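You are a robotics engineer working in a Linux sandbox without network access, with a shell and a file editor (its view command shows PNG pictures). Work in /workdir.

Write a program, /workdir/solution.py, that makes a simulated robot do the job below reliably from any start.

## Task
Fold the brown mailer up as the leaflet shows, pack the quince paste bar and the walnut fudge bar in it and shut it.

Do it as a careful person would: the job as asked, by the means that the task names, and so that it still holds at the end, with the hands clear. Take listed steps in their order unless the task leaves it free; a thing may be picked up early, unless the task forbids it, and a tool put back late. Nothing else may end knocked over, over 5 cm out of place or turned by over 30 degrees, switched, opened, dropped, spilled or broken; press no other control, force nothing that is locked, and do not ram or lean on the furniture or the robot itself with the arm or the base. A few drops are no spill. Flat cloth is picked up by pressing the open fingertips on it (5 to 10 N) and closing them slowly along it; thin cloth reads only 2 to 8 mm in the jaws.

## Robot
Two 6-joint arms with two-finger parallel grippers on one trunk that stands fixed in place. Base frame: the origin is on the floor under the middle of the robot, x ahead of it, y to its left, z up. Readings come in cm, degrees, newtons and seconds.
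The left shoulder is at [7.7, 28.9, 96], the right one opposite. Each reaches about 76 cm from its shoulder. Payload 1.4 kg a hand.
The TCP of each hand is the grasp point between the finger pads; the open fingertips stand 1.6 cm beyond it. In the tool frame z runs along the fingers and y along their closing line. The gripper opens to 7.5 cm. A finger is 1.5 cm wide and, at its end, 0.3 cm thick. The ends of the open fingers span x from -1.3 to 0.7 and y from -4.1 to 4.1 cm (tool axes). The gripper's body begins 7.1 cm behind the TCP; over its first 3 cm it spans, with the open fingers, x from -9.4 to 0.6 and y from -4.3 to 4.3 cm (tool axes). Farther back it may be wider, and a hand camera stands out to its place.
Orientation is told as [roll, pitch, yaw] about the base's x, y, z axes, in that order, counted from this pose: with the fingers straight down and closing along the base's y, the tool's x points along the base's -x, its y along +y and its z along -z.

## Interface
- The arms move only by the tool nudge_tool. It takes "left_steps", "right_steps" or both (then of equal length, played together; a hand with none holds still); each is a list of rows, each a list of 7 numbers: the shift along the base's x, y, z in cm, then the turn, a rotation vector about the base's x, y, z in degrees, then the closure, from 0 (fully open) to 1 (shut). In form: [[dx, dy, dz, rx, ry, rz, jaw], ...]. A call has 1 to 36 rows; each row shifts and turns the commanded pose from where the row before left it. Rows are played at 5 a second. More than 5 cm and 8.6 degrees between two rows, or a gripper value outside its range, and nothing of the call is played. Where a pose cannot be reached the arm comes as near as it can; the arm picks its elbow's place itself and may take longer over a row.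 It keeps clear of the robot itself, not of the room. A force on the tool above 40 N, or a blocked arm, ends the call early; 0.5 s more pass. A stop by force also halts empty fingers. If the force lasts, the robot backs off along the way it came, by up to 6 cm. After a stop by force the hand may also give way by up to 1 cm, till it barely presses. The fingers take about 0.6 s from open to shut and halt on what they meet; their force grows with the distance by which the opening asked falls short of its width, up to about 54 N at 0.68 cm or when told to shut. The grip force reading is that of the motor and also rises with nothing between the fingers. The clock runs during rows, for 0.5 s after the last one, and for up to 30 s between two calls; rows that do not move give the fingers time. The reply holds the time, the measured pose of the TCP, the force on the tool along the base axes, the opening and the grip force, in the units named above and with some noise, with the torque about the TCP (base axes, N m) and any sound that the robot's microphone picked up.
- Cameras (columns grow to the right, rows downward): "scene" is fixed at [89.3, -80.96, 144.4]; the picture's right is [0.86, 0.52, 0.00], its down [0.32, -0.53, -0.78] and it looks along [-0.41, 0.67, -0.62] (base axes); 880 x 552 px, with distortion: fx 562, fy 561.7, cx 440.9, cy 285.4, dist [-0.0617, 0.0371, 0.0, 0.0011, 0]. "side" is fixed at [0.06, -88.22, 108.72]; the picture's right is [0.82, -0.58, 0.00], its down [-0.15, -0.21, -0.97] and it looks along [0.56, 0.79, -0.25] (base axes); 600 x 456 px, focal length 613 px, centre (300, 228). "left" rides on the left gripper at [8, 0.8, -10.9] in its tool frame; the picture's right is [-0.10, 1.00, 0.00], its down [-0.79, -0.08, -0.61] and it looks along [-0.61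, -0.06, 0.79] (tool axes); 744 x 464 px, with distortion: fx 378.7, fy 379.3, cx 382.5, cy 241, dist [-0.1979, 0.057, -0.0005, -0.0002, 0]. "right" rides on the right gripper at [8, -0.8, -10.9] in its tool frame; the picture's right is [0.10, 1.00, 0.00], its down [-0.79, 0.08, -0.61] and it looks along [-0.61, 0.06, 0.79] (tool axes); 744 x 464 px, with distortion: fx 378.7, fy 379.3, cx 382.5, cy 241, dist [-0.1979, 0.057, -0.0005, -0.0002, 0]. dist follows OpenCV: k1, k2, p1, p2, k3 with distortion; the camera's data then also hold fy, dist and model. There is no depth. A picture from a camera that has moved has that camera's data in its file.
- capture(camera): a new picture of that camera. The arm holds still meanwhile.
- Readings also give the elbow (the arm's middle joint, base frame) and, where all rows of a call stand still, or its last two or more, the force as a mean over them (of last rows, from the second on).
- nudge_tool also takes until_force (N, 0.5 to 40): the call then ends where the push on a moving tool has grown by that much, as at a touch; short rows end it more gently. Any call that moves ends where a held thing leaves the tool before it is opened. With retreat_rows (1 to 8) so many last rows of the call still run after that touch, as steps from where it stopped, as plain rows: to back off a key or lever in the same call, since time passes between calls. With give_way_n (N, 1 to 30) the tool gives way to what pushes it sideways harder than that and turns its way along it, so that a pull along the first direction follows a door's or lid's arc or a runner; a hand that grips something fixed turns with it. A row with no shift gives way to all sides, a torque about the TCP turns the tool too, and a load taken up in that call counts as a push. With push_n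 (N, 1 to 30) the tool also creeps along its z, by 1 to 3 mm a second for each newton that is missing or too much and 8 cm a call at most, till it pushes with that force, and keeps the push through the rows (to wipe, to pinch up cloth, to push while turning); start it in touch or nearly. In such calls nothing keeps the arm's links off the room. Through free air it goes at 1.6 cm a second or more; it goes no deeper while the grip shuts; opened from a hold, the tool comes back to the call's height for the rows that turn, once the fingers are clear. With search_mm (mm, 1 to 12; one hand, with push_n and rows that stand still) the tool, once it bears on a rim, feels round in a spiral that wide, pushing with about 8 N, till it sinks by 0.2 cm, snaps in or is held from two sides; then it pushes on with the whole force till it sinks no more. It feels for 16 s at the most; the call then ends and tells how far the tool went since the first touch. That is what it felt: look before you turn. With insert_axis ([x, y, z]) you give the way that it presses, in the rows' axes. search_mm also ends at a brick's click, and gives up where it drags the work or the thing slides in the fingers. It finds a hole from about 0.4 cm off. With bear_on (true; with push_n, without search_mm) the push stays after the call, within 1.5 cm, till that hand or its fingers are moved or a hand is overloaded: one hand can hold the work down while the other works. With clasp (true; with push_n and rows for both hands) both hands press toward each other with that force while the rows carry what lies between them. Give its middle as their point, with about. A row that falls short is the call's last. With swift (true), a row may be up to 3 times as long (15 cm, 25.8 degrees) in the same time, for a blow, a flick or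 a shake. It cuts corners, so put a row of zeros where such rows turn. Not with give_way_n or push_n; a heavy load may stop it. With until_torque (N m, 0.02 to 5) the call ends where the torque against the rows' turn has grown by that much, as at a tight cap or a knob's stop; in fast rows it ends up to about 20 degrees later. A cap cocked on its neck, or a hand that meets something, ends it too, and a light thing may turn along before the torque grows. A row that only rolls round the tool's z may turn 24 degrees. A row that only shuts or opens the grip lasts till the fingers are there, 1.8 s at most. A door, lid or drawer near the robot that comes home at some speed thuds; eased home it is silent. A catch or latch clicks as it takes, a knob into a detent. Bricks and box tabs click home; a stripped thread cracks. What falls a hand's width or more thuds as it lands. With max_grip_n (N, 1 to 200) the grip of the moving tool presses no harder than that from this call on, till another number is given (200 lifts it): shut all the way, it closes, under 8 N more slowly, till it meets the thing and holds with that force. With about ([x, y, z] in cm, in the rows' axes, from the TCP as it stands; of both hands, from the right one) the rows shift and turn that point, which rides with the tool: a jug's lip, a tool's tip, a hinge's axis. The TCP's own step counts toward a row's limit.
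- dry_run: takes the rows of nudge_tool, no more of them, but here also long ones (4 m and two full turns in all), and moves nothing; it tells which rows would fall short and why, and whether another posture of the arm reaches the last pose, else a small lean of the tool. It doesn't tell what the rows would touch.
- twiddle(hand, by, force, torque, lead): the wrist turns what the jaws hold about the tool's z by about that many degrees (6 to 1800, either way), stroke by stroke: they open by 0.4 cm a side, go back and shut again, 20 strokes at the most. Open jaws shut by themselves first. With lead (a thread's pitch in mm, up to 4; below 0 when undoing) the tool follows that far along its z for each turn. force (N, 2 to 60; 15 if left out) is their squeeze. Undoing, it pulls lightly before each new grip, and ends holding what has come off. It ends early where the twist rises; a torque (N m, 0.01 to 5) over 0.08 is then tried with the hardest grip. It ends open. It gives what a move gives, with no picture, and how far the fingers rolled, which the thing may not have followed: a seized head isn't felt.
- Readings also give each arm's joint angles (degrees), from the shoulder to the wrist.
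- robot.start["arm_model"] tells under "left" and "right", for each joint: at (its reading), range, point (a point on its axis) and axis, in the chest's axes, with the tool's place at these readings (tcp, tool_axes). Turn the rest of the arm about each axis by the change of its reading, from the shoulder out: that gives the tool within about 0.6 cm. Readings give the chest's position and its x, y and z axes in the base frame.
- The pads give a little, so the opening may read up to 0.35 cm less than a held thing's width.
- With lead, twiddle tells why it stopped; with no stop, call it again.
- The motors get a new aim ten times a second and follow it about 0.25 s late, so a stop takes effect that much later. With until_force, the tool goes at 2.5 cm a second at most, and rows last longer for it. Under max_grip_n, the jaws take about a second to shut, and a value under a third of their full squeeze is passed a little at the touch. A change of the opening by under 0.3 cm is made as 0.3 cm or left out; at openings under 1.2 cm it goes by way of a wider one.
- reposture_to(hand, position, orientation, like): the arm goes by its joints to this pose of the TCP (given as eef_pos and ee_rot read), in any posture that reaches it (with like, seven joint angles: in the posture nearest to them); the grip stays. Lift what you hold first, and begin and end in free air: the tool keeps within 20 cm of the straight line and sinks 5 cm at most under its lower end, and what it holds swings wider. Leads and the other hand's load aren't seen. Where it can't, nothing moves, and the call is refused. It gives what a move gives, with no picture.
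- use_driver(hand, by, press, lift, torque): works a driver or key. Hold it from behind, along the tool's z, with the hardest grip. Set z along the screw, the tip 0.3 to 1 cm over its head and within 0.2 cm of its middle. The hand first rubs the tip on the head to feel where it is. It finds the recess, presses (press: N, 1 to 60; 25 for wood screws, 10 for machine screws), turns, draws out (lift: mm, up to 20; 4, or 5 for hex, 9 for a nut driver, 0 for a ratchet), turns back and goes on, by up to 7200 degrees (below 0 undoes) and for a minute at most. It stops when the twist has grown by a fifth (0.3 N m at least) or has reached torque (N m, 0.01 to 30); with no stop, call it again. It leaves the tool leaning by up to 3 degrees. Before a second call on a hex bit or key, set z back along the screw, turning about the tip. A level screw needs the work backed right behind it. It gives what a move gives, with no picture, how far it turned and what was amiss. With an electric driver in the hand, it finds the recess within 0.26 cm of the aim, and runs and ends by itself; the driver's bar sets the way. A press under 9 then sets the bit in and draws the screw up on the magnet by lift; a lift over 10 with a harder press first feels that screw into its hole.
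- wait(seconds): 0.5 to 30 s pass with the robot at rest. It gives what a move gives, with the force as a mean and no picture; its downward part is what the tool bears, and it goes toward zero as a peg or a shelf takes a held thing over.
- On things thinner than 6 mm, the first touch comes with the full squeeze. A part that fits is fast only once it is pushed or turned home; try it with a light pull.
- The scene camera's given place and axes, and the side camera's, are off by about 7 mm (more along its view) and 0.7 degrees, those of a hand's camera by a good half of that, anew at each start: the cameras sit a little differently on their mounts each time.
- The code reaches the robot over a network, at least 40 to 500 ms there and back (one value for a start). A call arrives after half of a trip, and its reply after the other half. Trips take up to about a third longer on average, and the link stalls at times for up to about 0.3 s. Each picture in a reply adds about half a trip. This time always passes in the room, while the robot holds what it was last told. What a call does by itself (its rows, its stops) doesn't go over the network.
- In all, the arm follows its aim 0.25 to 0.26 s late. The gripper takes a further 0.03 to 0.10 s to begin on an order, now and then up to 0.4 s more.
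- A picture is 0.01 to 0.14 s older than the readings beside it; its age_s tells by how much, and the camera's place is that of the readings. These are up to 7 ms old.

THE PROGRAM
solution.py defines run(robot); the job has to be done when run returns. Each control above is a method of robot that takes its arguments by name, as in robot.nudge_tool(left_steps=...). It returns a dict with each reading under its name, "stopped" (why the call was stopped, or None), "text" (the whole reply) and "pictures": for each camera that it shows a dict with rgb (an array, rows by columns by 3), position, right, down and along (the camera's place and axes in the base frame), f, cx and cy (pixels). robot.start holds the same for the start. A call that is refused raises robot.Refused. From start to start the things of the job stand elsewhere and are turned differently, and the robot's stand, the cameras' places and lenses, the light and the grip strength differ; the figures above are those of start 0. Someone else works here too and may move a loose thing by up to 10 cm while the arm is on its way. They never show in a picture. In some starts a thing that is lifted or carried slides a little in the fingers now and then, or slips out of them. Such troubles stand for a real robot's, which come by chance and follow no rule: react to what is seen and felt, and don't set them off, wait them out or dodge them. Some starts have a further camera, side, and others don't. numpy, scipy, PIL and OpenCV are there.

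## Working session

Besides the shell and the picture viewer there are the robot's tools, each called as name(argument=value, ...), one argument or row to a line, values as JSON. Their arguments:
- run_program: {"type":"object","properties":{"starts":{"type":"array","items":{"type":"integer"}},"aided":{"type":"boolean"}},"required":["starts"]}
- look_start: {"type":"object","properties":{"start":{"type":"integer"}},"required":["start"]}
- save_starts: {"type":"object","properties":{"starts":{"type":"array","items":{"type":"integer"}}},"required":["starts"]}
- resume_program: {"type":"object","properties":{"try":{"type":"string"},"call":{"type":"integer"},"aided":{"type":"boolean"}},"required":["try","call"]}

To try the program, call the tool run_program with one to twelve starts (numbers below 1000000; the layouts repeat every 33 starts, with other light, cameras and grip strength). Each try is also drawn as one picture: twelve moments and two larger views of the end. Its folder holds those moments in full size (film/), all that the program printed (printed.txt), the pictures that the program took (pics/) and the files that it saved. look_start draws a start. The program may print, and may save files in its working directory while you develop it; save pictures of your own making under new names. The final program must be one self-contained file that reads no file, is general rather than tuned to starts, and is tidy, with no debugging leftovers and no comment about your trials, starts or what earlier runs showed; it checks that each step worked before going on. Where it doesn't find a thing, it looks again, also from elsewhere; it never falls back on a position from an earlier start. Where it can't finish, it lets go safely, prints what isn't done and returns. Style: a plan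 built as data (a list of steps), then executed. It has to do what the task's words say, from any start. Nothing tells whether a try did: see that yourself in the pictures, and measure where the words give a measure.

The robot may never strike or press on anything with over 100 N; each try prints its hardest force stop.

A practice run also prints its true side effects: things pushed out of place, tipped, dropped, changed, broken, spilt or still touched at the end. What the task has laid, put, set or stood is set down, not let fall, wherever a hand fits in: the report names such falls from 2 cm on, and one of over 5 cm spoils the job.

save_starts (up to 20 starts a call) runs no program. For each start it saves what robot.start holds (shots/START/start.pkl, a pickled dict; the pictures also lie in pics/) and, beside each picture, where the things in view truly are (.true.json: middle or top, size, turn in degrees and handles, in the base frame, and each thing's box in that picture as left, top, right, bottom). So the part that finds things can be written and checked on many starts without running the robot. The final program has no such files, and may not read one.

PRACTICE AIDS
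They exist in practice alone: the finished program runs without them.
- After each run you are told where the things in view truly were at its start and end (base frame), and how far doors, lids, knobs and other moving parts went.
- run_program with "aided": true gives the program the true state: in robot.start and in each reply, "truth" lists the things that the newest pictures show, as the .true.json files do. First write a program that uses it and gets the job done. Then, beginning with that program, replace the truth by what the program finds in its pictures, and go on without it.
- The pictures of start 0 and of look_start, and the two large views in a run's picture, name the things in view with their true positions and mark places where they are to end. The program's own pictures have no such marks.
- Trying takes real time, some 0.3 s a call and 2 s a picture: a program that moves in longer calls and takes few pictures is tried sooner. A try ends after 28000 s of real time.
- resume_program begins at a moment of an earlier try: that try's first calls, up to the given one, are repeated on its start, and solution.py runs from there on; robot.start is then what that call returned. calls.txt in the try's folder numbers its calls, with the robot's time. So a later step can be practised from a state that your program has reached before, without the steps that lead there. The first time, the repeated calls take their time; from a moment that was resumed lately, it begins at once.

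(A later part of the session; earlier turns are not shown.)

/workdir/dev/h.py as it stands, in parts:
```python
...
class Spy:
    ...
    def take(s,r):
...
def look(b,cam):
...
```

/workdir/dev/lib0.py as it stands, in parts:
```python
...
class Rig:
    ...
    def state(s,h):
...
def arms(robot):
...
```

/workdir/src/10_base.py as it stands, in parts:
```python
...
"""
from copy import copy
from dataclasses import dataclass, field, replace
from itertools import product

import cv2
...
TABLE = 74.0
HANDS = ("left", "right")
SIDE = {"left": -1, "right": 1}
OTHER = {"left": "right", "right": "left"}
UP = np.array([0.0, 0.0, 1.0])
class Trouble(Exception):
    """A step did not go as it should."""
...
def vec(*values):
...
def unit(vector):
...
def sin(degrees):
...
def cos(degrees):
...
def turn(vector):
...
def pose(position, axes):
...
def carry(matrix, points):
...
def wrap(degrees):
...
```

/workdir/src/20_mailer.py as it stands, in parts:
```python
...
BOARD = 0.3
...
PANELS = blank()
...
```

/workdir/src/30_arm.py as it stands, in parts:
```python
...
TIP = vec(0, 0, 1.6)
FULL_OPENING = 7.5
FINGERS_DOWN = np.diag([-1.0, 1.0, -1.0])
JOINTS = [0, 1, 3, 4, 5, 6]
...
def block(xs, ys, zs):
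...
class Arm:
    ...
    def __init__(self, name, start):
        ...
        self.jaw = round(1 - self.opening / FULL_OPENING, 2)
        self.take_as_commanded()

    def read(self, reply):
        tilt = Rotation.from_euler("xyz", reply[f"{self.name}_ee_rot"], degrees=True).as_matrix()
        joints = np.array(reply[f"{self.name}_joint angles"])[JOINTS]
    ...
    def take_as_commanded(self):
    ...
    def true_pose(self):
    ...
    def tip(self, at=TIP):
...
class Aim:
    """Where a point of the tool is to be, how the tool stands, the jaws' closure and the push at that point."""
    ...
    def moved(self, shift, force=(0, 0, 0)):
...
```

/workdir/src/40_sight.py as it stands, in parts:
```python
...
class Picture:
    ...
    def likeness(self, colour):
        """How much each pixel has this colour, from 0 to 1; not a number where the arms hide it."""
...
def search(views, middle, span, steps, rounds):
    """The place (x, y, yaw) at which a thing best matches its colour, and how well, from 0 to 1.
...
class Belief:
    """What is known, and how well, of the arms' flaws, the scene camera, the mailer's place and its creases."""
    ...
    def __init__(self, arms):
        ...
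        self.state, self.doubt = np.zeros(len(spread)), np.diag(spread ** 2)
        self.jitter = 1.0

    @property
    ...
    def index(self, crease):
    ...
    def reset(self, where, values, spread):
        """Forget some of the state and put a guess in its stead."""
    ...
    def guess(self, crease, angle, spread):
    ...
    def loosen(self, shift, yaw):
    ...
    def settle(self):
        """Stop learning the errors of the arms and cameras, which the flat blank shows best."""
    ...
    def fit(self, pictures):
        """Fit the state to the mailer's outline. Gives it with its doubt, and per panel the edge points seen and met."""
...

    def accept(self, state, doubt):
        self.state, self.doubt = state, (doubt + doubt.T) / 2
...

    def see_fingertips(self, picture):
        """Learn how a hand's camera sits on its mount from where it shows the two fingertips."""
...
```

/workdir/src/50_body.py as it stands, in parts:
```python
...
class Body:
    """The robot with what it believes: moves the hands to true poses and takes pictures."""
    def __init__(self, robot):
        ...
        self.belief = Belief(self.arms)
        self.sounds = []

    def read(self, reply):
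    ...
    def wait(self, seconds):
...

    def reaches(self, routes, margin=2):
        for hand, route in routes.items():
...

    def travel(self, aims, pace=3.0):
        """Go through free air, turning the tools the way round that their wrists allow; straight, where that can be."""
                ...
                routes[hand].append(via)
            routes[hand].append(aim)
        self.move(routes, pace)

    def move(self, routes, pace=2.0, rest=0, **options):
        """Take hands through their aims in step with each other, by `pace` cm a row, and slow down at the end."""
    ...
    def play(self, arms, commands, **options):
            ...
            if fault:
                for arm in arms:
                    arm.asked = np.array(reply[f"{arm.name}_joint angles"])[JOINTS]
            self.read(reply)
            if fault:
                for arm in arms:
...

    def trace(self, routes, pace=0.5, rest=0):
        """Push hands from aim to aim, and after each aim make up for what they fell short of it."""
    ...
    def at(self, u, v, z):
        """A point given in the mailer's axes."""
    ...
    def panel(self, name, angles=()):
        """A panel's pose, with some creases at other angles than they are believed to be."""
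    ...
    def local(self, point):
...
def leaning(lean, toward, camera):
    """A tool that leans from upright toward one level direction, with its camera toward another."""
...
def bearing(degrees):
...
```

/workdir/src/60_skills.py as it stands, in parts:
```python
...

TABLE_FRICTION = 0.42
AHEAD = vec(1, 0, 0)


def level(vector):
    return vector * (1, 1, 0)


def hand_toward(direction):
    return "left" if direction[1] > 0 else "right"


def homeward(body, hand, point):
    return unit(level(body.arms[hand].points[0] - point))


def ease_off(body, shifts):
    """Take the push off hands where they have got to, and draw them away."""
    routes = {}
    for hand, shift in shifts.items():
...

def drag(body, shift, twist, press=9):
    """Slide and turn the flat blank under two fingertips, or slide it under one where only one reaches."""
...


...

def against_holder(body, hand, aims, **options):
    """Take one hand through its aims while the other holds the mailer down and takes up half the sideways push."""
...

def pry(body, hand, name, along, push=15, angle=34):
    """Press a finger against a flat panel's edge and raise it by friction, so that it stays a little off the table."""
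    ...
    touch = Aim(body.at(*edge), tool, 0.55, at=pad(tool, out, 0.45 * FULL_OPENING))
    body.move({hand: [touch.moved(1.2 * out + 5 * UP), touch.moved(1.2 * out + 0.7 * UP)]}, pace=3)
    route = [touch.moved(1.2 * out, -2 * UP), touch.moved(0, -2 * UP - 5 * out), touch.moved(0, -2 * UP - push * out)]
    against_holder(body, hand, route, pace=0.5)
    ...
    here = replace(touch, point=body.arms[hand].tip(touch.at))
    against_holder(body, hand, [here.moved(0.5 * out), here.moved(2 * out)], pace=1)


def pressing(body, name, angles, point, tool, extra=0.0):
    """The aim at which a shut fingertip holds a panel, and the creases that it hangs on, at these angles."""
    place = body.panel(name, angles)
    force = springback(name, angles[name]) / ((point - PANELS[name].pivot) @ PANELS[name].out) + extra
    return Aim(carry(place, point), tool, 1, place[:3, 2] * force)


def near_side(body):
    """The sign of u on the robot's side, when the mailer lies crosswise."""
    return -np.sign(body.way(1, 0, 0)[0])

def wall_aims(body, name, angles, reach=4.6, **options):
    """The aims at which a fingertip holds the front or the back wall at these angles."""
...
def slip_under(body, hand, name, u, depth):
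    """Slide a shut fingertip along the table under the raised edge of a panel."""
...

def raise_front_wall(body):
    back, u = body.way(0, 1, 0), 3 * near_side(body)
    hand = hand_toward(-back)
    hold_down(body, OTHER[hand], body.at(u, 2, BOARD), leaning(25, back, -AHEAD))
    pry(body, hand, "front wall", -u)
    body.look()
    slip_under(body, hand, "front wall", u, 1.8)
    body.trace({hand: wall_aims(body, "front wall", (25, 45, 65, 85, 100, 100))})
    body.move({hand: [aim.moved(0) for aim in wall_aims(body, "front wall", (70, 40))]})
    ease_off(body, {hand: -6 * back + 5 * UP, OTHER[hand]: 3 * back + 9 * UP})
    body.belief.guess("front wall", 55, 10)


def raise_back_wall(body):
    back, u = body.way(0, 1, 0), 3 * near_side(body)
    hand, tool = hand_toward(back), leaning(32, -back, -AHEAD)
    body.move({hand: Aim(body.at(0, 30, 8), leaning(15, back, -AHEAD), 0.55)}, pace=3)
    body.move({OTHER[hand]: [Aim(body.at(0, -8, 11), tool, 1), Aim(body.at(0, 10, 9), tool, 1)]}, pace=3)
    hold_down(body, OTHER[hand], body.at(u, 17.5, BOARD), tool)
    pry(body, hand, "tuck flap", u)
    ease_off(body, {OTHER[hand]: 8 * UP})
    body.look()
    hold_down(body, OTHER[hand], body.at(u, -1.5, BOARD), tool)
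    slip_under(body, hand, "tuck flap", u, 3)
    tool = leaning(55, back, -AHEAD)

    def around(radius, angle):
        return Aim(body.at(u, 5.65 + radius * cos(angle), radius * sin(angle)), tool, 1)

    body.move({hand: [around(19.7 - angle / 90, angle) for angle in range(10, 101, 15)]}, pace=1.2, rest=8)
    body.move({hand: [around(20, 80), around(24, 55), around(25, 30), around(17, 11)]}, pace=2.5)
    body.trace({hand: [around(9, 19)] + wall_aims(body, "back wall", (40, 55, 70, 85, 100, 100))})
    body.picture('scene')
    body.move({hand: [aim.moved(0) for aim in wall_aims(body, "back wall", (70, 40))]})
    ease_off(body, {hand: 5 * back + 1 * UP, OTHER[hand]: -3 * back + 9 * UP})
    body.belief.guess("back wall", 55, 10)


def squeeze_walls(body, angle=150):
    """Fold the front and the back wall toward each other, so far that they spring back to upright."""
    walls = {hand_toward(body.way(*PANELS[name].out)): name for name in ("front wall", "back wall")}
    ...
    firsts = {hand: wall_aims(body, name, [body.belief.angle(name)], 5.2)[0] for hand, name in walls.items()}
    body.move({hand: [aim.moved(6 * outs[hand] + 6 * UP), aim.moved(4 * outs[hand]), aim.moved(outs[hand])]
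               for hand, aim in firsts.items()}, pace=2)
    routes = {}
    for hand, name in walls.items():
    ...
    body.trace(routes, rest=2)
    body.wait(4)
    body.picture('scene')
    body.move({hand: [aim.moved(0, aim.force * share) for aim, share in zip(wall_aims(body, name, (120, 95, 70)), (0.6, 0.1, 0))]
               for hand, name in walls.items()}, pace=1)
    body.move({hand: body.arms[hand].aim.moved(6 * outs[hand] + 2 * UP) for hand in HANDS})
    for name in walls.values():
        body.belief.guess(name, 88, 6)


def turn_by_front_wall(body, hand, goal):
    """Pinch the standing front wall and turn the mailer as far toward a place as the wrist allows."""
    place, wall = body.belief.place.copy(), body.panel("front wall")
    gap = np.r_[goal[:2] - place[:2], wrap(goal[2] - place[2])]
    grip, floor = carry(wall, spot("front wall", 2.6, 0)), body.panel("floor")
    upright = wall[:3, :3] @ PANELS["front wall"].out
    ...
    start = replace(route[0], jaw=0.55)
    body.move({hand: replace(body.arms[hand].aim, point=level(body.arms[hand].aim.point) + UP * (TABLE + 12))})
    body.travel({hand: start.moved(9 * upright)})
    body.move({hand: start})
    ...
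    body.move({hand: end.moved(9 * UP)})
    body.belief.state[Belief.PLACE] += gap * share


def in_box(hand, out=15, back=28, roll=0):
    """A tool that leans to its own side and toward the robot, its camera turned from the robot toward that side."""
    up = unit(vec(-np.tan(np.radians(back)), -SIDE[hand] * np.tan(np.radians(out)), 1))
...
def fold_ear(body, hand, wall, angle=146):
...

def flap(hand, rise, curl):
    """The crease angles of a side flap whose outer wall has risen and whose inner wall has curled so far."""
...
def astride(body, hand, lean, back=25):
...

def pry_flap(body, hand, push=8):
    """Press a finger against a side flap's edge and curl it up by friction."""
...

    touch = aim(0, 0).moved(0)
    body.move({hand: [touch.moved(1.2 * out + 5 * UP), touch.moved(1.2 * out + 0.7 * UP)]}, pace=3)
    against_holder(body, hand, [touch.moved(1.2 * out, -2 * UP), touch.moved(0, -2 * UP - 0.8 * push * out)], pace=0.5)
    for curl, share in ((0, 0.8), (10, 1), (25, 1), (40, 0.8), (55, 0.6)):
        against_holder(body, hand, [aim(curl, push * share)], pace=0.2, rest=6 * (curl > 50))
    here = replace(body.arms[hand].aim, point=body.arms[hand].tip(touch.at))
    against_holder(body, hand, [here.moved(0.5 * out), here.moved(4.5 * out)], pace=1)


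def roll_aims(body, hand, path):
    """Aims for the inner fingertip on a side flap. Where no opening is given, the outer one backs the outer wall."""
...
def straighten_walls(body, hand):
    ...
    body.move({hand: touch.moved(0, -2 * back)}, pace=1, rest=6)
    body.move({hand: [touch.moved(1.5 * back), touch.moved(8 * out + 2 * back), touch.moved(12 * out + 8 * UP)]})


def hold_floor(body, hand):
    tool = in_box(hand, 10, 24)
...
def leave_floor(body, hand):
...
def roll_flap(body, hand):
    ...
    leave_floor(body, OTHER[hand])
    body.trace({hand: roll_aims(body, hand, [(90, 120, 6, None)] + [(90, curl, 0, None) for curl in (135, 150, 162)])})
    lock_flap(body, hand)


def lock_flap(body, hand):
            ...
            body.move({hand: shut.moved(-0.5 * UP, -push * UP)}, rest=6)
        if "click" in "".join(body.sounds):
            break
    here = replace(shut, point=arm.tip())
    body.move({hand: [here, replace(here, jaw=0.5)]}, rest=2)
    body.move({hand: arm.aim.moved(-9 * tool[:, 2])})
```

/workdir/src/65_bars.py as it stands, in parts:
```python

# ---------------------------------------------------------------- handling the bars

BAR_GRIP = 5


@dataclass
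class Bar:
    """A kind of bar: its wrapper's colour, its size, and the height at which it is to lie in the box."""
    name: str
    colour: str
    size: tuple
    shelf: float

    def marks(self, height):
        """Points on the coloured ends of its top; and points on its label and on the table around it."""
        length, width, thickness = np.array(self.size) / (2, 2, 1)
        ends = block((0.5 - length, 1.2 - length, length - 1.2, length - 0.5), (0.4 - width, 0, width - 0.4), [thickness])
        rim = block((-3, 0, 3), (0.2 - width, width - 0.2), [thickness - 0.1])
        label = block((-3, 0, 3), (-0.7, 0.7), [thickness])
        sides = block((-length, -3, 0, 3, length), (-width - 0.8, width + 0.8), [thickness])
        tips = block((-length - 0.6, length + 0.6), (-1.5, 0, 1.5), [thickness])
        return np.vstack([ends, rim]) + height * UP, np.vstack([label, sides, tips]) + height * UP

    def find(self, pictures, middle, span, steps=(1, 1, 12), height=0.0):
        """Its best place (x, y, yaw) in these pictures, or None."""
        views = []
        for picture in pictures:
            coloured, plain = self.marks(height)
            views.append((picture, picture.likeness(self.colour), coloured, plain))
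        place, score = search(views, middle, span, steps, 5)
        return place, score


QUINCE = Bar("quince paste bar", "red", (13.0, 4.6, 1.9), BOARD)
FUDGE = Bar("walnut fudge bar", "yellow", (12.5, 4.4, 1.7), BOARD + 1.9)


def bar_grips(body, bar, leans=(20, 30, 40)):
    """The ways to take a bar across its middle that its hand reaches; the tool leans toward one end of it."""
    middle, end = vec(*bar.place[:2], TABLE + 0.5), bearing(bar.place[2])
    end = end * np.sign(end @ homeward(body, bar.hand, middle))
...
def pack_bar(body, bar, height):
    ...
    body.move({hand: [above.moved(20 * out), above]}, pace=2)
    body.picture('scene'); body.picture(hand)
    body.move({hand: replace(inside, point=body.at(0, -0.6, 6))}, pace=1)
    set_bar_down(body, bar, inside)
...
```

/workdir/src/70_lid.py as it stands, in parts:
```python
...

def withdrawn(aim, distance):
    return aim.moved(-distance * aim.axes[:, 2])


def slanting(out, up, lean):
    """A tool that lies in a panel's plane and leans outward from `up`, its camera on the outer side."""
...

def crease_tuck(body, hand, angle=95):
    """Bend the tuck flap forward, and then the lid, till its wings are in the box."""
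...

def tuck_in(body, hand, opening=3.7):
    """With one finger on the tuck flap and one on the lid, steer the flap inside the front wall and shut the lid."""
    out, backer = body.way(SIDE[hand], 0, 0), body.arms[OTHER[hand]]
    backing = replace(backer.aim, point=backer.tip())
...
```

View /workdir/view/s.jpg

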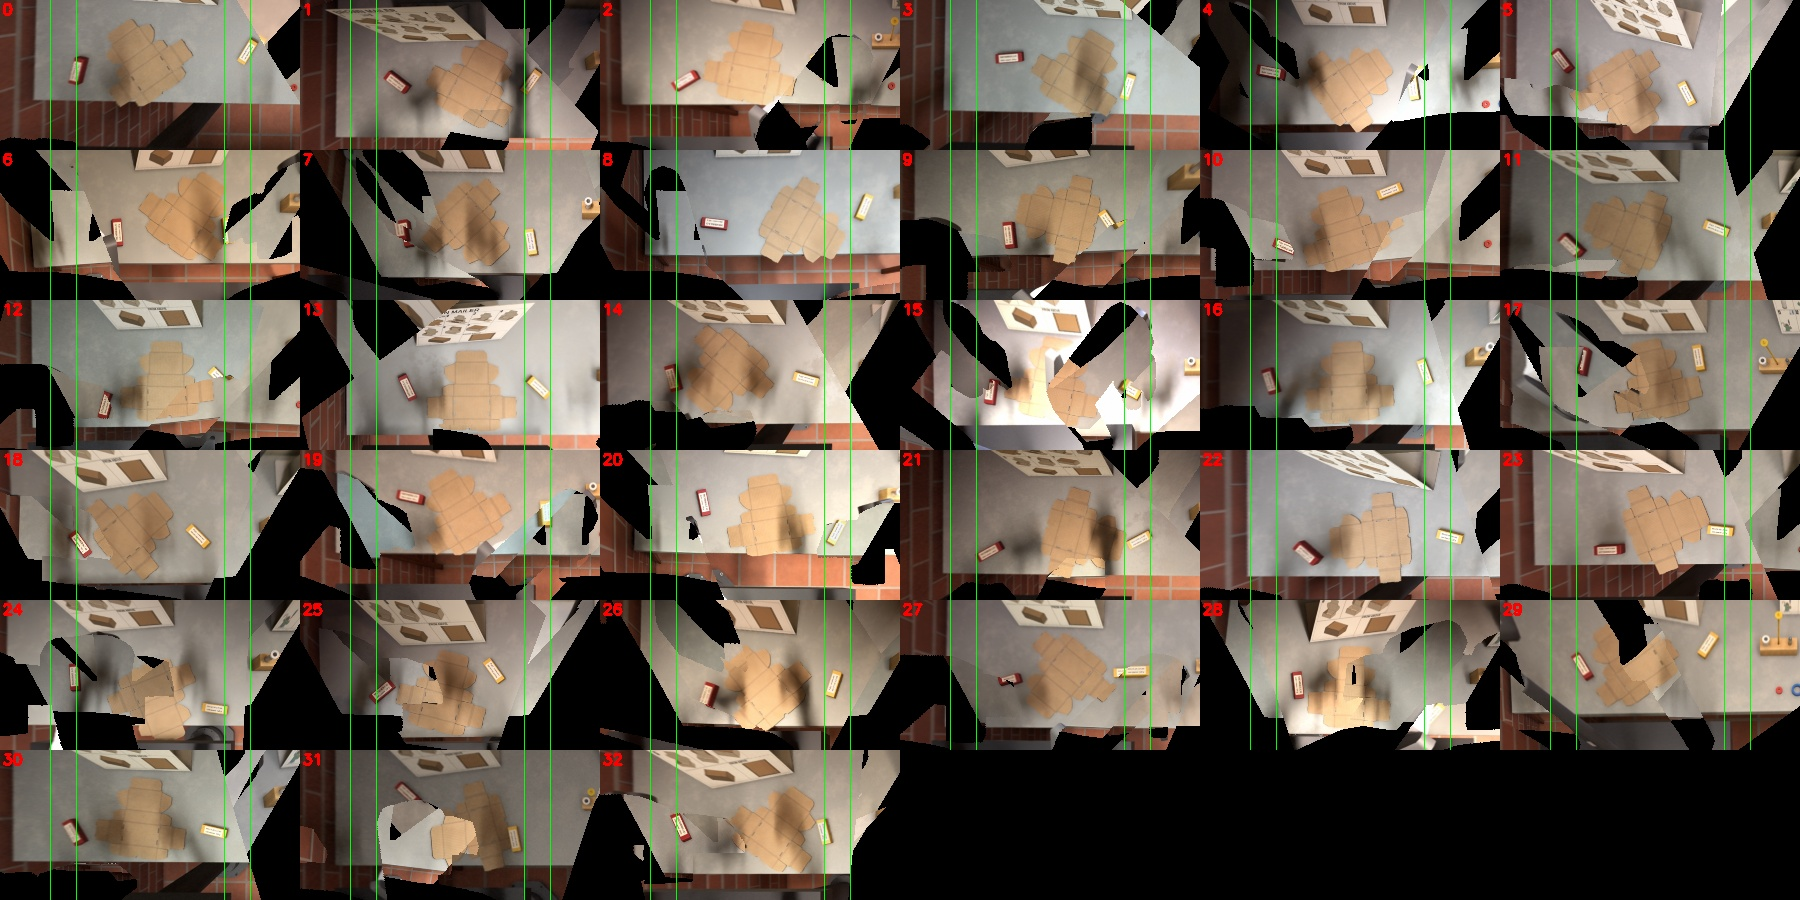

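```bash
cd /workdir; python3 - <<'E'
import re
def sub(f,a,b,n=1):
    s=open(f).read(); assert a in s,(f,a); open(f,'w').write(s.replace(a,b) if n==0 else s.replace(a,b,n))
def between(f,a,b,new):
    s=open(f).read(); i=s.index(a); j=s.index(b,i) if b else len(s); open(f,'w').write(s[:i]+new+s[j:])
# ---- belief
sub('src/40_sight.py','''    def accept(self, state, doubt):''','''    def learn(self, pictures):
        """Take up what the pictures show, if the mailer's outline is met in them."""
        state, doubt, self.tally = self.fit(pictures)
        seen, met = sum(self.tally.values())
        if met < max(50, 0.6 * seen):
            return False
        self.accept(state, doubt)
        return True

    def accept(self, state, doubt):''')
sub('src/40_sight.py','        self.jitter = 1.0\n','        self.jitter, self.tally = 1.0, {}\n')
# ---- arm
sub('src/30_arm.py','''        self.take_as_commanded()

    def read''','''        self.take_as_commanded()
        self.adrift = False

    def read''')
sub('src/30_arm.py','FULL_OPENING = 7.5\n','CAMERA = vec(8, 0, -10.9)\nFULL_OPENING = 7.5\n')
# ---- body
f='src/50_body.py'
sub(f,'''        self.sounds = []
''','''        self.sounds, self.pictures = [], []
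        self.depth = None               # how far from the robot the blank is to be folded
        self.bars = {}                  # each bar's place as last seen
        self.done = set()               # what was heard or felt to be done
''')
sub(f,'''                for arm in arms:
                    arm.take_as_commanded()
''','''                for arm in arms:
                    arm.take_as_commanded()
                    arm.adrift = True
''')
sub(f,'''    def reaches(self''','''    def look(self, *cameras, shift=0.6, yaw=2.0):
        """Fit the belief to new pictures, searching around if the mailer is not where it was. Gives how far it moved."""
        belief, before = self.belief, self.belief.place.copy()
        self.pictures = [self.picture(camera) for camera in ("scene",) + (cameras or HANDS)]
        belief.loosen(shift, yaw)
        if not belief.learn(self.pictures):
            belief.find(self.pictures, (14, 14, 45), (2, 2, 9))
            if not belief.learn(self.pictures):
                belief.reset(Belief.PLACE, before, (2, 2, 5))
                raise Trouble("the mailer is not to be seen")
        return np.linalg.norm((belief.place - before) * (1, 1, 0.2))

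    def regain(self):
        """After a stop, the robot's command is not known exactly: set it anew. The hands have to be in free air."""
        for arm in self.arms.values():
            if arm.adrift:
                tilt = Rotation.from_matrix(arm.command[:3, :3] @ FINGERS_DOWN).as_euler("xyz", degrees=True)
                self.read(self.robot.reposture_to(hand=arm.name, position=arm.command[:3, 3].tolist(),
                                                  orientation=tilt.tolist(), like=np.insert(arm.asked, 2, 0).tolist()))
                arm.adrift = False

    def reaches(self''')
open(f,'a').write('''

def level(vector):
    return vector * (1, 1, 0)


def withdrawn(aim, distance):
    return aim.moved(-distance * aim.axes[:, 2])


def viewpoint(target, direction, distance, rise):
    """The aim at which a hand's camera sees a target, clear of the open fingers, from this direction and rise."""
    tool = leaning(70 - rise, direction, direction)
    return Aim(target + distance * (cos(rise) * direction + sin(rise) * UP) + tool @ (TIP - CAMERA), tool, 0)
''')
sub('src/60_skills.py','''def level(vector):
    return vector * (1, 1, 0)


''','')
sub('src/70_lid.py','''def withdrawn(aim, distance):
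    return aim.moved(-distance * aim.axes[:, 2])


''','')
open('src/55_looking.py','w').write('''

# ---------------------------------------------------------------- looking round

VIEWS = ((115, 48, 42), (150, 44, 55), (85, 40, 50))        # bearing, distance and rise of the hands' cameras


def stand_back(body):
    """Take both hands clear of the mailer and look at it, from one side after another till it is seen."""
    middle = np.clip(body.at(0, 0, 4), (40, -10, 0), (47, 10, 100))
    for side, distance, rise in VIEWS:
        body.travel({hand: viewpoint(middle, bearing(-SIDE[hand] * side), distance, rise) for hand in HANDS}, rest=1)
        body.regain()
        with suppress(Trouble):
            return body.look()
    raise Trouble("the mailer is not to be seen")


def survey(body):
    """Find the flat blank on the table, and from close views of it learn the errors of the arms and cameras."""
    belief = body.belief
    for side, distance, rise in VIEWS:
        body.travel({hand: viewpoint(vec(44, 0, TABLE), bearing(-SIDE[hand] * side), distance + 4, rise)
                     for hand in HANDS}, rest=1)
        pictures = [body.picture(camera) for camera in ("scene",) + HANDS]
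        belief.reset(Belief.PLACE, (43, 0, 0), 1)
        belief.find(pictures, (21, 30, 180), (3, 3, 10))
        if belief.learn(pictures):
            break
    else:
        raise Trouble("the mailer is not to be seen")
    body.depth = np.clip(belief.place[0] - 3, 38, 43)
    middle = np.clip(body.at(0, 6, 0), (38, -4, 0), (46, 4, 100))
    for x, y, z, lean, toward, camera in ((-4, 15, 14, 5, 0, 180), (-2, 12, 10, 40, 90, 180), (2, 14, 9, 30, 160, 200),
                                          (0, 16, 15, 15, 90, 100), (-3, 13, 9, 35, 100, 110)):
        body.travel({hand: Aim(middle + (x, -s * y, z), leaning(lean, bearing(-s * toward), bearing(-s * camera)), 0)
                     for hand, s in SIDE.items()}, rest=2)
        pictures = [body.picture(hand) for hand in HANDS]
        for picture in pictures:
            belief.see_fingertips(picture)
        if not belief.learn(pictures):
            body.look()
    body.done.add("survey")
''')
sub('src/10_base.py','from copy import copy\n','from contextlib import suppress\nfrom copy import copy\n')
sub(f,'def travel(self, aims, pace=3.0):','def travel(self, aims, pace=3.5, rest=0):')
sub(f,'''            routes[hand].append(aim)
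        self.move(routes, pace)''','''            routes[hand].append(aim)
        self.move(routes, pace, rest)''')
# ---- skills
f='src/60_skills.py'
between(f,'def drag(body','def against_holder','''def crosswise(body):
    """Where the flat blank is to lie: with its lid to the left or to the right, whichever is nearer."""
    yaw = 180 * round(body.belief.place[2] / 180)
    return vec(body.depth, -9 * cos(yaw), yaw)


def next_drag(place, goal):
    """The shift and turn of one drag. The blank is turned before it is slid away from the robot."""
    gap = goal - place
    if abs(gap[2]) > 25:
        gap[0] = min(gap[0], 0)
    return gap


def drag_blank(body, press=9):
    """Slide and turn the flat blank under two fingertips, or slide it under one where only one reaches."""
    middle, gap = body.at(0, 0, BOARD), next_drag(body.belief.place, crosswise(body))
    near, shares = hand_toward(middle), np.linspace(0, 1, 7)
    for spots, gap in (({hand: 8 * bearing(-90 * SIDE[hand] - gap[2] / 2) for hand in HANDS}, gap),
                       ({near: 4 * homeward(body, near, middle)}, level(gap))):
        routes = {}
        for hand, spot in spots.items():
            points = np.array([middle + level(gap) * share + turn(UP * gap * share) @ spot for share in shares])
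            home = homeward(body, hand, points[3])
            tool, ways = leaning(32, home, home), unit(np.gradient(points, axis=0))
            down = Aim(points[0], tool, 1)
            routes[hand] = [down.moved(8 * UP), down.moved(0.5 * UP), down.moved(0, -press * UP)]
            routes[hand] += [Aim(point, tool, 1, press * (TABLE_FRICTION * way - UP)) for point, way in zip(points, ways)]
        if body.reaches(routes):
            break
    body.travel({hand: route[0] for hand, route in routes.items()})
    if body.look() > 1.5:
        raise Trouble("the mailer has been moved")
    body.move({hand: route[1] for hand, route in routes.items()}, pace=2.5)
    body.move({hand: route[2:] for hand, route in routes.items()}, pace=1, rest=1)
    ease_off(body, {hand: 6 * UP for hand in routes})
    body.belief.state[Belief.PLACE] += gap
    body.belief.loosen(2, 6)


def hold_down(body, hand, point, tool, press=20):
    down = Aim(point, tool, 1)
    body.move({hand: [withdrawn(down, 7), withdrawn(down, 0.7)]}, pace=3)
    body.move({hand: down.moved(0, -press * UP)}, pace=0.6)


''')
sub(f,'''    body.move({hand: [touch.moved(1.2 * out + 5 * UP), touch.moved(1.2 * out + 0.7 * UP)]}, pace=3)
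    route = [touch.moved(1.2 * out, -2 * UP), touch.moved(0, -2 * UP - 5 * out)''','''    body.travel({hand: touch.moved(1.5 * out + 6 * UP)})
    body.move({hand: touch.moved(1.2 * out + 0.7 * UP)}, pace=3)
    route = [touch.moved(1.2 * out, -2 * UP), touch.moved(0, -2 * UP - 5 * out)''')
sub(f,'''    against_holder(body, hand, [here.moved(0.5 * out), here.moved(2 * out)], pace=1)
''','''    against_holder(body, hand, [here.moved(0.5 * out), here.moved(2 * out)], pace=1)
    body.belief.guess(name, 10, 8)


def pry_open(body, hand, name, along):
    """Pry a flat panel up, harder each time, till a fingertip fits under its edge."""
    for push in (15, 18, 21):
        if body.belief.angle(name) < 9:
            pry(body, hand, name, along, push)
            body.look()
    if body.belief.angle(name) < 7:
        raise Trouble(f"the {name} does not come off the table")
''')
sub(f,'def pry(body, hand, name, along, push=15, angle=34):','def pry(body, hand, name, along, push, angle=34):')
between(f,'def raise_front_wall','def squeeze_walls','''def raise_front_wall(body):
    body.belief.settle()
    back, u = body.way(0, 1, 0), 3 * near_side(body)
    hand, tool = hand_toward(-back), leaning(25, back, -AHEAD)
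    body.travel({OTHER[hand]: Aim(body.at(u, 6, 10), tool, 1)})
    hold_down(body, OTHER[hand], body.at(u, 2, BOARD), tool)
    pry_open(body, hand, "front wall", -u)
    slip_under(body, hand, "front wall", u, 1.8)
    body.belief.guess("front wall", 50, 15)
    body.trace({hand: wall_aims(body, "front wall", (25, 45, 65, 85, 100, 100))})
    body.move({hand: [aim.moved(0) for aim in wall_aims(body, "front wall", (70, 40))]})
    ease_off(body, {hand: -6 * back + 5 * UP, OTHER[hand]: 3 * back + 9 * UP})


def raise_back_wall(body):
    """Lift the lid by its tuck flap till the back wall stays off the table, then get behind that wall and raise it."""
    back, u = body.way(0, 1, 0), 3 * near_side(body)
    hand, holding, tool = hand_toward(back), leaning(32, -back, -AHEAD), leaning(55, back, -AHEAD)
    holder = OTHER[hand]

    def around(radius, angle):
        return Aim(body.at(u, 5.65 + radius * cos(angle), radius * sin(angle)), tool, 1)

    body.travel({holder: Aim(body.at(0, -6, 13), holding, 1), hand: Aim(body.at(0, 32, 12), leaning(15, back, -AHEAD), 0.55)})
    lying = body.belief.angle("back wall") < 20
    if lying and body.belief.angle("tuck flap") < 9:
        body.move({holder: Aim(body.at(0, 10, 9), holding, 1)}, pace=3)
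        hold_down(body, holder, body.at(u, 17.5, BOARD), holding)
        pry_open(body, hand, "tuck flap", u)
        ease_off(body, {holder: 8 * UP})
    hold_down(body, holder, body.at(u, -1.5, BOARD), holding)
    body.belief.guess("back wall", 50, 15)
    if lying:
        slip_under(body, hand, "tuck flap", u, 3)
        body.move({hand: [around(19.7 - angle / 90, angle) for angle in range(10, 101, 15)]}, pace=1.2, rest=8)
        body.move({hand: [around(20, 80), around(24, 55)]}, pace=2.5)
    body.move({hand: [around(25, 30), around(17, 11)]}, pace=2.5)
    body.trace({hand: [around(9, 19)] + wall_aims(body, "back wall", (40, 55, 70, 85, 100, 100))})
    body.move({hand: [aim.moved(0) for aim in wall_aims(body, "back wall", (70, 40))]})
    ease_off(body, {hand: 5 * back + 1 * UP, holder: -3 * back + 9 * UP})
    body.move({hand: body.arms[hand].aim.moved(14 * back + 5 * UP)}, pace=3)
    body.belief.guess("lid", 0, 5)


''')
sub(f,'def squeeze_walls(body, angle=150):','def squeeze_walls(body, angle=148):')
sub(f,'''    body.move({hand: [aim.moved(6 * outs[hand] + 6 * UP), aim.moved(4 * outs[hand]), aim.moved(outs[hand])]
               for hand, aim in firsts.items()}, pace=2)
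''','''    body.travel({hand: aim.moved(17 * outs[hand] + 6 * UP) for hand, aim in firsts.items()})
    body.move({hand: [aim.moved(4 * outs[hand]), aim.moved(outs[hand])] for hand, aim in firsts.items()})
''')
sub(f,'''    body.wait(4)
    body.picture('scene')
''','''    body.wait(4)
''')
sub(f,'''    body.move({hand: body.arms[hand].aim.moved(6 * outs[hand] + 2 * UP) for hand in HANDS})
    for name in walls.values():
        body.belief.guess(name, 88, 6)
''','''    body.move({hand: body.arms[hand].aim.moved(9 * outs[hand] + 3 * UP) for hand in HANDS})
    for name in walls.values():
        body.belief.guess(name, 87, 6)
    for hand in HANDS:
        body.belief.guess(f"{hand} front ear", -7, 10)
        body.belief.guess(f"{hand} back ear", -15, 12)
    body.belief.guess("lid", -6, 5)
    body.belief.loosen(1.5, 4)
''')
sub(f,'''def turn_by_front_wall(body, hand, goal):
    """Pinch the standing front wall and turn the mailer as far toward a place as the wrist allows."""
    place, wall = body.belief.place.copy(), body.panel("front wall")
    gap = np.r_[goal[:2] - place[:2], wrap(goal[2] - place[2])]
''','''def gap_to(body, goal):
    return np.r_[goal[:2] - body.belief.place[:2], wrap(goal[2] - body.belief.place[2])]


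def turn_by_front_wall(body):
    """Pinch the standing front wall and turn the mailer to face the robot, as far as the wrist allows."""
    place, wall, gap = body.belief.place.copy(), body.panel("front wall"), gap_to(body, FACING)
    hand = hand_toward(body.at(0, -20, 0))
''')
sub(f,'''    body.move({hand: replace(body.arms[hand].aim, point=level(body.arms[hand].aim.point) + UP * (TABLE + 12))})
''','')
sub(f,'''    body.belief.state[Belief.PLACE] += gap * share
''','''    body.belief.state[Belief.PLACE] += gap * share
    body.belief.loosen(1, 4)
    for name in ("front wall", "back wall"):
        body.belief.guess(name, body.belief.angle(name) - 2, 3)
''')
sub(f,'AHEAD = vec(1, 0, 0)\n','AHEAD = vec(1, 0, 0)\nFACING = vec(41, 0, -90)        # the mailer\'s place once its front and back wall stand: lid away from the robot\n')
sub(f,'''def flap(hand, rise, curl):''','''def fold_ears(body, hand):
    body.travel({hand: Aim(body.at(SIDE[hand] * 20, 0, 13), in_box(hand, 30, 5, -72), 1)})
    hold_floor(body, OTHER[hand])
    for wall in ("front", "back"):
        if body.belief.angle(f"{hand} {wall} ear") < EAR_FOLDED:
            fold_ear(body, hand, wall)
            body.belief.guess(f"{wall} wall", min(body.belief.angle(f"{wall} wall"), 81), 4)
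    leave_floor(body, OTHER[hand])


def flap(hand, rise, curl):''')
sub(f,'TABLE_FRICTION = 0.42\n','TABLE_FRICTION = 0.42\nEAR_FOLDED = 70\n')
sub(f,'''    body.move({hand: [touch.moved(1.5 * back), touch.moved(8 * out + 2 * back), touch.moved(12 * out + 8 * UP)]})
''','''    body.move({hand: [touch.moved(1.5 * back), touch.moved(8 * out + 2 * back), touch.moved(12 * out + 8 * UP)]})
    for name in ("front wall", "back wall"):
        body.belief.guess(name, 86, 4)
''')
sub(f,'''    against_holder(body, hand, [here.moved(0.5 * out), here.moved(4.5 * out)], pace=1)
''','''    against_holder(body, hand, [here.moved(0.5 * out), here.moved(4.5 * out)], pace=1)
    body.belief.guess(f"{hand} wall top", 10, 6)
    body.belief.guess(name, 10, 6)
''')
sub(f,'''    touch = aim(0, 0).moved(0)
    body.move({hand: [touch.moved(1.2 * out + 5 * UP), touch.moved(1.2 * out + 0.7 * UP)]}, pace=3)
''','''    touch = aim(0, 0).moved(0)
    body.travel({hand: touch.moved(1.2 * out + 8 * UP)})
    body.move({hand: touch.moved(1.2 * out + 0.7 * UP)}, pace=3)
''')
sub(f,'def pry_flap(body, hand, push=8):','def pry_flap(body, hand, push):')
sub(f,'''    body.trace({hand: roll_aims(body, hand, [(90, 120, 6, None)] + [(90, curl, 0, None) for curl in (135, 150, 162)])})
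    lock_flap(body, hand)
''','''    body.trace({hand: roll_aims(body, hand, [(90, 120, 6, None)] + [(90, curl, 0, None) for curl in (135, 150, 162)])})
''')
sub(f,'''        if "click" in "".join(body.sounds):
            break
    here = replace(shut, point=arm.tip())
''','''        if "click" in "".join(body.sounds):
            body.done.add(f"{hand} lock")
            break
    angles = (89.6, 81, 98) if f"{hand} lock" in body.done else (90, 70, 109) if arm.opening < 1.2 else (50, 35, 35)
    for name, angle in zip(flap(hand, 0, 0), angles):
        body.belief.guess(name, angle, 0.3 if arm.opening < 1.2 else 15)
    here = replace(shut, point=arm.tip())
''')
open(f,'a').write('''    body.belief.loosen(1, 4)


def fold_side(body, hand):
    """Fold a side flap over its ears into a double wall."""
    belief = body.belief
    if belief.angle(f"{hand} outer wall") > 80:
        above = Aim(body.at(SIDE[hand] * 8.9, -1, 11), astride(body, hand, 0), 0.58)
        body.travel({hand: above})
    else:
        hold_floor(body, OTHER[hand])
        if f"{OTHER[hand]} lock" not in body.done:
            straighten_walls(body, hand)
        for push in (8, 10, 12):
            if sum(map(belief.angle, flap(hand, 0, 0))) < 9:
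                pry_flap(body, hand, push)
                body.look()
        roll_flap(body, hand)
    lock_flap(body, hand)
    if f"{hand} lock" in body.done:
        for wall in ("front", "back"):
            belief.guess(f"{hand} {wall} ear", 89.5, 0.3)
            belief.guess(f"{wall} wall", 89.5, 1.5)
''')
open('src/65_bars.py','w').write('''

# ---------------------------------------------------------------- handling the bars

BAR_GRIP = 5
WORK_WIDTH = 37         # the folding needs the table clear this far to either side


@dataclass(frozen=True)
class Bar:
    """A kind of bar: its wrapper's colour, its size, and the height at which it is to lie in the box."""
    name: str
    colour: str
    size: tuple
    shelf: float

    def marks(self, height):
        """Points on the coloured border of its top; and points on its label and on what is around it."""
        length, width, top = self.size[0] / 2, self.size[1] / 2, [height + self.size[2]]
        ends = block((0.5 - length, 1.2 - length, length - 1.2, length - 0.5), (0.4 - width, 0, width - 0.4), top)
        rim = block((-3, 0, 3), (0.2 - width, width - 0.2), top)
        label = block((-3, 0, 3), (-0.7, 0.7), top)
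        sides = block((-length, -3, 0, 3, length), (-width - 0.8, width + 0.8), top)
        tips = block((-length - 0.6, length + 0.6), (-1.5, 0, 1.5), top)
        return np.vstack([ends, rim]), np.vstack([label, sides, tips])

    def find(self, pictures, middle, span, height=0.0):
        """Its place (x, y, yaw) within a span around a middle, or None."""
        views = [(picture, picture.likeness(self.colour), *self.marks(height)) for picture in pictures]
        place, match = search(views, middle, span, (1, 1, 12), 5)
        return place if match > 0.47 else None

    def rim(self, place):
        corners = block(np.linspace(-0.5, 0.5, 7), (-0.5, 0.5), [0]) * self.size
        return carry(pose(level(place), turn(UP * place)), corners)


QUINCE = Bar("quince paste bar", "red", (13.0, 4.6, 1.9), BOARD)
FUDGE = Bar("walnut fudge bar", "yellow", (12.5, 4.4, 1.7), BOARD + QUINCE.size[2])


def find_bar(body, bar):
    """Look for a bar on the table in the last pictures, and then from other places."""
    body.bars[bar] = bar.find(body.pictures, vec(46, 0, 0), (26, 60, 90))
    for y, side in ((36, 170), (20, 150), (46, 185)):
        if body.bars[bar] is None:
            body.travel({hand: viewpoint(vec(50, -s * y, TABLE), bearing(-s * side), 44, 50) for hand, s in SIDE.items()},
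                        rest=1)
            pictures = [body.picture(camera) for camera in ("scene",) + HANDS]
            body.bars[bar] = bar.find(pictures, vec(46, 0, 0), (26, 60, 90))
    if body.bars[bar] is None:
        raise Trouble(f"the {bar.name} is not to be seen")
    return body.bars[bar]


def bar_grips(body, hand, place, leans=(20, 30)):
    """The ways to hold a bar across its middle that a hand reaches; the tool leans toward one end of it."""
    middle, end = vec(*place[:2], TABLE + 0.55), bearing(place[2])
    end = end * np.sign(end @ homeward(body, hand, middle))
    grips = [Aim(middle, leaning(lean, side * end, side * end), 0) for lean in leans for side in (1, -1)]
    return [grip for grip in grips if body.reaches({hand: [over_bar(grip), grip]}, margin=5)]


def over_bar(grip):
    """The aim from which the hand's camera sees the whole of a bar that it is about to take."""
    return grip.moved(9 * UP + 6 * unit(level(grip.axes[:, 0])))


def rake(body, hand, place):
    """Hook both fingertips behind a bar that lies out of reach and draw it nearer."""
    middle = vec(*place[:2], TABLE + 0.6)
    home, across = homeward(body, hand, middle), bearing(place[2] + 90)
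    way = unit(home + 0.5 * across * np.sign(across @ home))
    beyond = -(4.2 + 6 * abs(bearing(place[2]) @ way)) * way
    hook = Aim(middle, leaning(48, way, way), 0.3)
    body.travel({hand: hook.moved(7 * UP + 4 * way)})
    body.move({hand: [hook.moved(beyond + 3 * UP), hook.moved(beyond)]}, pace=1.5)
    body.move({hand: hook.moved(9 * way, 1.5 * way)}, pace=1)
    ease_off(body, {hand: 7 * UP - 2 * way})


def take_bar(body, bar, leans):
    """Go to a bar, make sure of where it lies now, grip it lightly and lift it just off the table. Gives the hand."""
    place = find_bar(body, bar)
    hand = hand_toward(place)
    if not bar_grips(body, hand, place, leans):
        rake(body, hand, place)
        raise Trouble(f"the {bar.name} had to be drawn nearer first")
    for _ in range(3):
        grips = bar_grips(body, hand, place, leans)
        if not grips:
            break
        body.travel({hand: over_bar(grips[0])}, rest=1)
        aimed, place = place, bar.find([body.picture(hand)], place, (12, 12, 90))
        if place is None:
            break
        if np.linalg.norm(level(place - aimed)) < 2 and abs(wrap(2 * (place - aimed)[2])) < 30:
            tool = turn(UP * wrap(2 * (place - aimed)[2]) / 2) @ grips[0].axes
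            grip = Aim(vec(*place[:2], grips[0].point[2]), tool, 0)
            body.move({hand: [grip.moved(3.5 * UP), grip]}, pace=1.8)
            body.move({hand: replace(grip, jaw=1)}, rest=9, max_grip_n=BAR_GRIP)
            body.move({hand: replace(grip.moved(1.3 * UP), jaw=1)}, pace=1)
            still_held(body, hand, bar)
            return hand
    raise Trouble(f"the {bar.name} has been moved")


def still_held(body, hand, bar):
    if abs(body.arms[hand].opening - bar.size[1]) > 0.6:
        raise Trouble(f"the {bar.name} is not in the jaws")


def set_bar_down(body, hand, bar, aim):
    """Lower a held bar till it rests, open the jaws a little and draw them out."""
    still_held(body, hand, bar)
    body.move({hand: [aim.moved(1.3 * UP), aim.moved(-0.2 * UP)]}, pace=1.2, rest=1)
    free = replace(aim, jaw=1 - (bar.size[1] + 0.9) / FULL_OPENING)
    body.move({hand: free}, rest=3)
    body.move({hand: [free.moved(2.5 * UP), free.moved(9 * UP)]}, pace=1.5)


def room_around(body, bar, place):
    """How far a bar at this place lies from the blank's way to where it is folded, and from the room for folding."""
    start, goal, rim = body.belief.place, crosswise(body), bar.rim(place)
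    turned = start + next_drag(start, goal)
    card = np.vstack([panel.rim[::3] for panel in PANELS.values()])
    swept = np.vstack([carry(pose(level(there), turn(UP * there)), card)
                       for there in np.r_[np.linspace(start, turned, 9)[1:], [goal]]])
    return min(np.linalg.norm(rim[:, None] - swept, axis=2).min() - 1, abs(rim[:, 1]).min() - WORK_WIDTH)


def out_of_the_way(body, bar):
    place = body.bars.get(bar)
    return place is not None and room_around(body, bar, place) > -0.5 and bar_grips(body, hand_toward(place), place, [20])


def clear_bar(body, bar):
    """Put a bar aside where it is clear of the folding, unless it lies so already."""
    find_bar(body, bar)
    if out_of_the_way(body, bar):
        return
    hand = take_bar(body, bar, (20, 30))
    held = body.arms[hand].aim
    spots = [vec(x, -SIDE[hand] * y, 0) for y in (42, 45, 48) for x in (43, 47)]
    spot = max(spots, key=lambda place: min(room_around(body, bar, place), 2))
    end = unit(level(held.axes[:, 0]))
    aside = Aim(vec(*spot[:2], TABLE + 0.55), turn(UP * wrap(180 - np.degrees(np.arctan2(end[1], end[0])))) @ held.axes, 1)
    body.travel({hand: aside.moved(1.3 * UP)}, pace=2)
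    set_bar_down(body, hand, bar, aside)
    body.bars[bar] = spot


def pack_bar(body, bar):
    """Lay a bar lengthwise in the middle of the box, on whatever lies there already."""
    hand = take_bar(body, bar, [20])
    out = body.way(SIDE[hand], 0, 0)
    inside = Aim(body.at(0, -0.2, bar.shelf + 0.55), turn(body.way(11, 0, 0)) @ leaning(20, out, out), 1)
    above = replace(inside, point=body.at(0, -1.5, 8.5))
    body.travel({hand: replace(inside, point=body.at(SIDE[hand] * 22, -3, 2.5))}, pace=2)
    still_held(body, hand, bar)
    if body.look(hand) > 1:
        inside, above = replace(inside, point=body.at(0, -0.2, bar.shelf + 0.55)), replace(inside, point=body.at(0, -1.5, 8.5))
    body.move({hand: [above.moved(20 * out), above]}, pace=2)
    still_held(body, hand, bar)
    body.move({hand: replace(inside, point=body.at(0, -0.6, 6))}, pace=1)
    set_bar_down(body, hand, bar, inside)
    body.move({hand: viewpoint(body.at(0, 0, 2), body.way(SIDE[hand] * 0.8, -0.6, 0), 27, 72)}, pace=3, rest=1)
    place = bar.find([body.picture(hand)], body.belief.place, (4, 4, 36), bar.shelf)
    if place is not None and abs(body.local(place)[0]) < 1.5:
        body.done.add(bar)
''')
f='src/70_lid.py'
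s=open(f).read(); s=s.replace("    body.picture('scene')\n",""); open(f,'w').write(s)
sub(f,'def crease_tuck(body, hand, angle=95):','def crease_tuck(body, hand="right", angle=95):')
sub(f,'''def tuck_in(body, hand, opening=3.7):
    """With one finger on the tuck flap and one on the lid, steer the flap inside the front wall and shut the lid."""
''','''def tuck_in(body, hand="right", opening=3.7):
    """With one finger on the tuck flap and one on the lid, steer the flap inside the front wall and shut the lid."""
    back_box(body, OTHER[hand])
    body.look(shift=1, yaw=4)
''')
open(f,'a').write('''    body.belief.guess("lid", 88, 10)
    body.belief.guess("tuck flap", 88, 10)
    body.belief.loosen(1, 4)
''')
open('src/80_plan.py','w').write('''

# ---------------------------------------------------------------- the plan

def folded(least, *creases):
    return lambda body: min(map(body.belief.angle, creases)) >= least


def noted(what):
    return lambda body: what in body.done


def placed(goal, leeway):
    return lambda body: (abs(gap_to(body, goal(body))) < leeway).all()


@dataclass
class Step:
    goal: str
    action: Callable
    check: Callable
    tries: int = 3


PLAN = [
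    Step("find the mailer", survey, noted("survey"), 2),
    *(Step(f"clear the {bar.name} out of the way", partial(clear_bar, bar=bar), partial(out_of_the_way, bar=bar), 5)
      for bar in (QUINCE, FUDGE)),
    Step("lay the blank crosswise", drag_blank, placed(crosswise, (1.8, 2.5, 7)), 7),
    Step("raise the front wall", raise_front_wall, folded(35, "front wall")),
    Step("raise the back wall", raise_back_wall, folded(35, "back wall")),
    Step("stand both walls upright", squeeze_walls, folded(78, "front wall", "back wall")),
    Step("turn the mailer to face the robot", turn_by_front_wall, placed(lambda body: FACING, (1.5, 2.5, 5)), 5),
    *(Step(f"fold the {hand} ears in", partial(fold_ears, hand=hand),
           folded(EAR_FOLDED, f"{hand} front ear", f"{hand} back ear")) for hand in HANDS),
    *(Step(f"fold and lock the {hand} side wall", partial(fold_side, hand=hand), noted(f"{hand} lock"))
      for hand in reversed(HANDS)),
    *(Step(f"pack the {bar.name}", partial(pack_bar, bar=bar), noted(bar), 4) for bar in (QUINCE, FUDGE)),
    *(Step(f"fold the {hand} wing", partial(fold_wing, hand=hand), folded(82, f"{hand} wing")) for hand in HANDS),
    Step("fold the tuck flap", crease_tuck, folded(38, "tuck flap")),
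    Step("shut the lid", tuck_in, folded(85, "lid")),
]


def let_go(body):
    """Take the push off both hands, open their jaws a little and draw them out."""
    for hand, arm in body.arms.items():
        free = Aim(arm.tip(), arm.true_pose()[:3, :3], max(0, 1 - (arm.opening + 1) / FULL_OPENING))
        with suppress(Trouble):
            body.move({hand: free}, rest=3)
            body.move({hand: withdrawn(free, 8)})


def carry_out(body, step):
    """Try a step, and stand back and look after each try, till its check holds."""
    for _ in range(step.tries):
        if step.check(body):
            break
        try:
            step.action(body)
        except (Trouble, body.robot.Refused) as trouble:
            print(f"{step.goal}: {trouble}")
            let_go(body)
        stand_back(body)
    return step.check(body)


def run(robot):
    body = Body(robot)
    for number, step in enumerate(PLAN):
        try:
            if carry_out(body, step):
                continue
        except (Trouble, robot.Refused) as trouble:
            print(f"{step.goal}: {trouble}")
            let_go(body)
        print("Not done:", "; ".join(step.goal for step in PLAN[number:]))
        return
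    print("The mailer is folded, packed and shut.")
''')
sub('src/10_base.py','from itertools import product\n','from functools import partial\nfrom itertools import product\nfrom typing import Callable\n')
E
cat dev/snap.py dev/mk.sh
```

```text
#!/usr/bin/env python3
"""snap.py RUN TAG -> dev/cmd.py with SNAP; prints the call to resume from"""
import sys,glob,pickle,base64,zlib
run=glob.glob(f'/workdir/runs/{int(sys.argv[1]):03d}_*')[0]
s=pickle.load(open(run+'/snaps.pkl','rb'))[sys.argv[2]]
open('/workdir/dev/cmd.py','w').write('\nSNAP=%r\n'%base64.b64encode(zlib.compress(pickle.dumps(s))).decode()); print(run.split('/')[-1],s[0])
#!/bin/bash
cd /workdir; cat "$@" > solution.py; python3 -m py_compile solution.py
```

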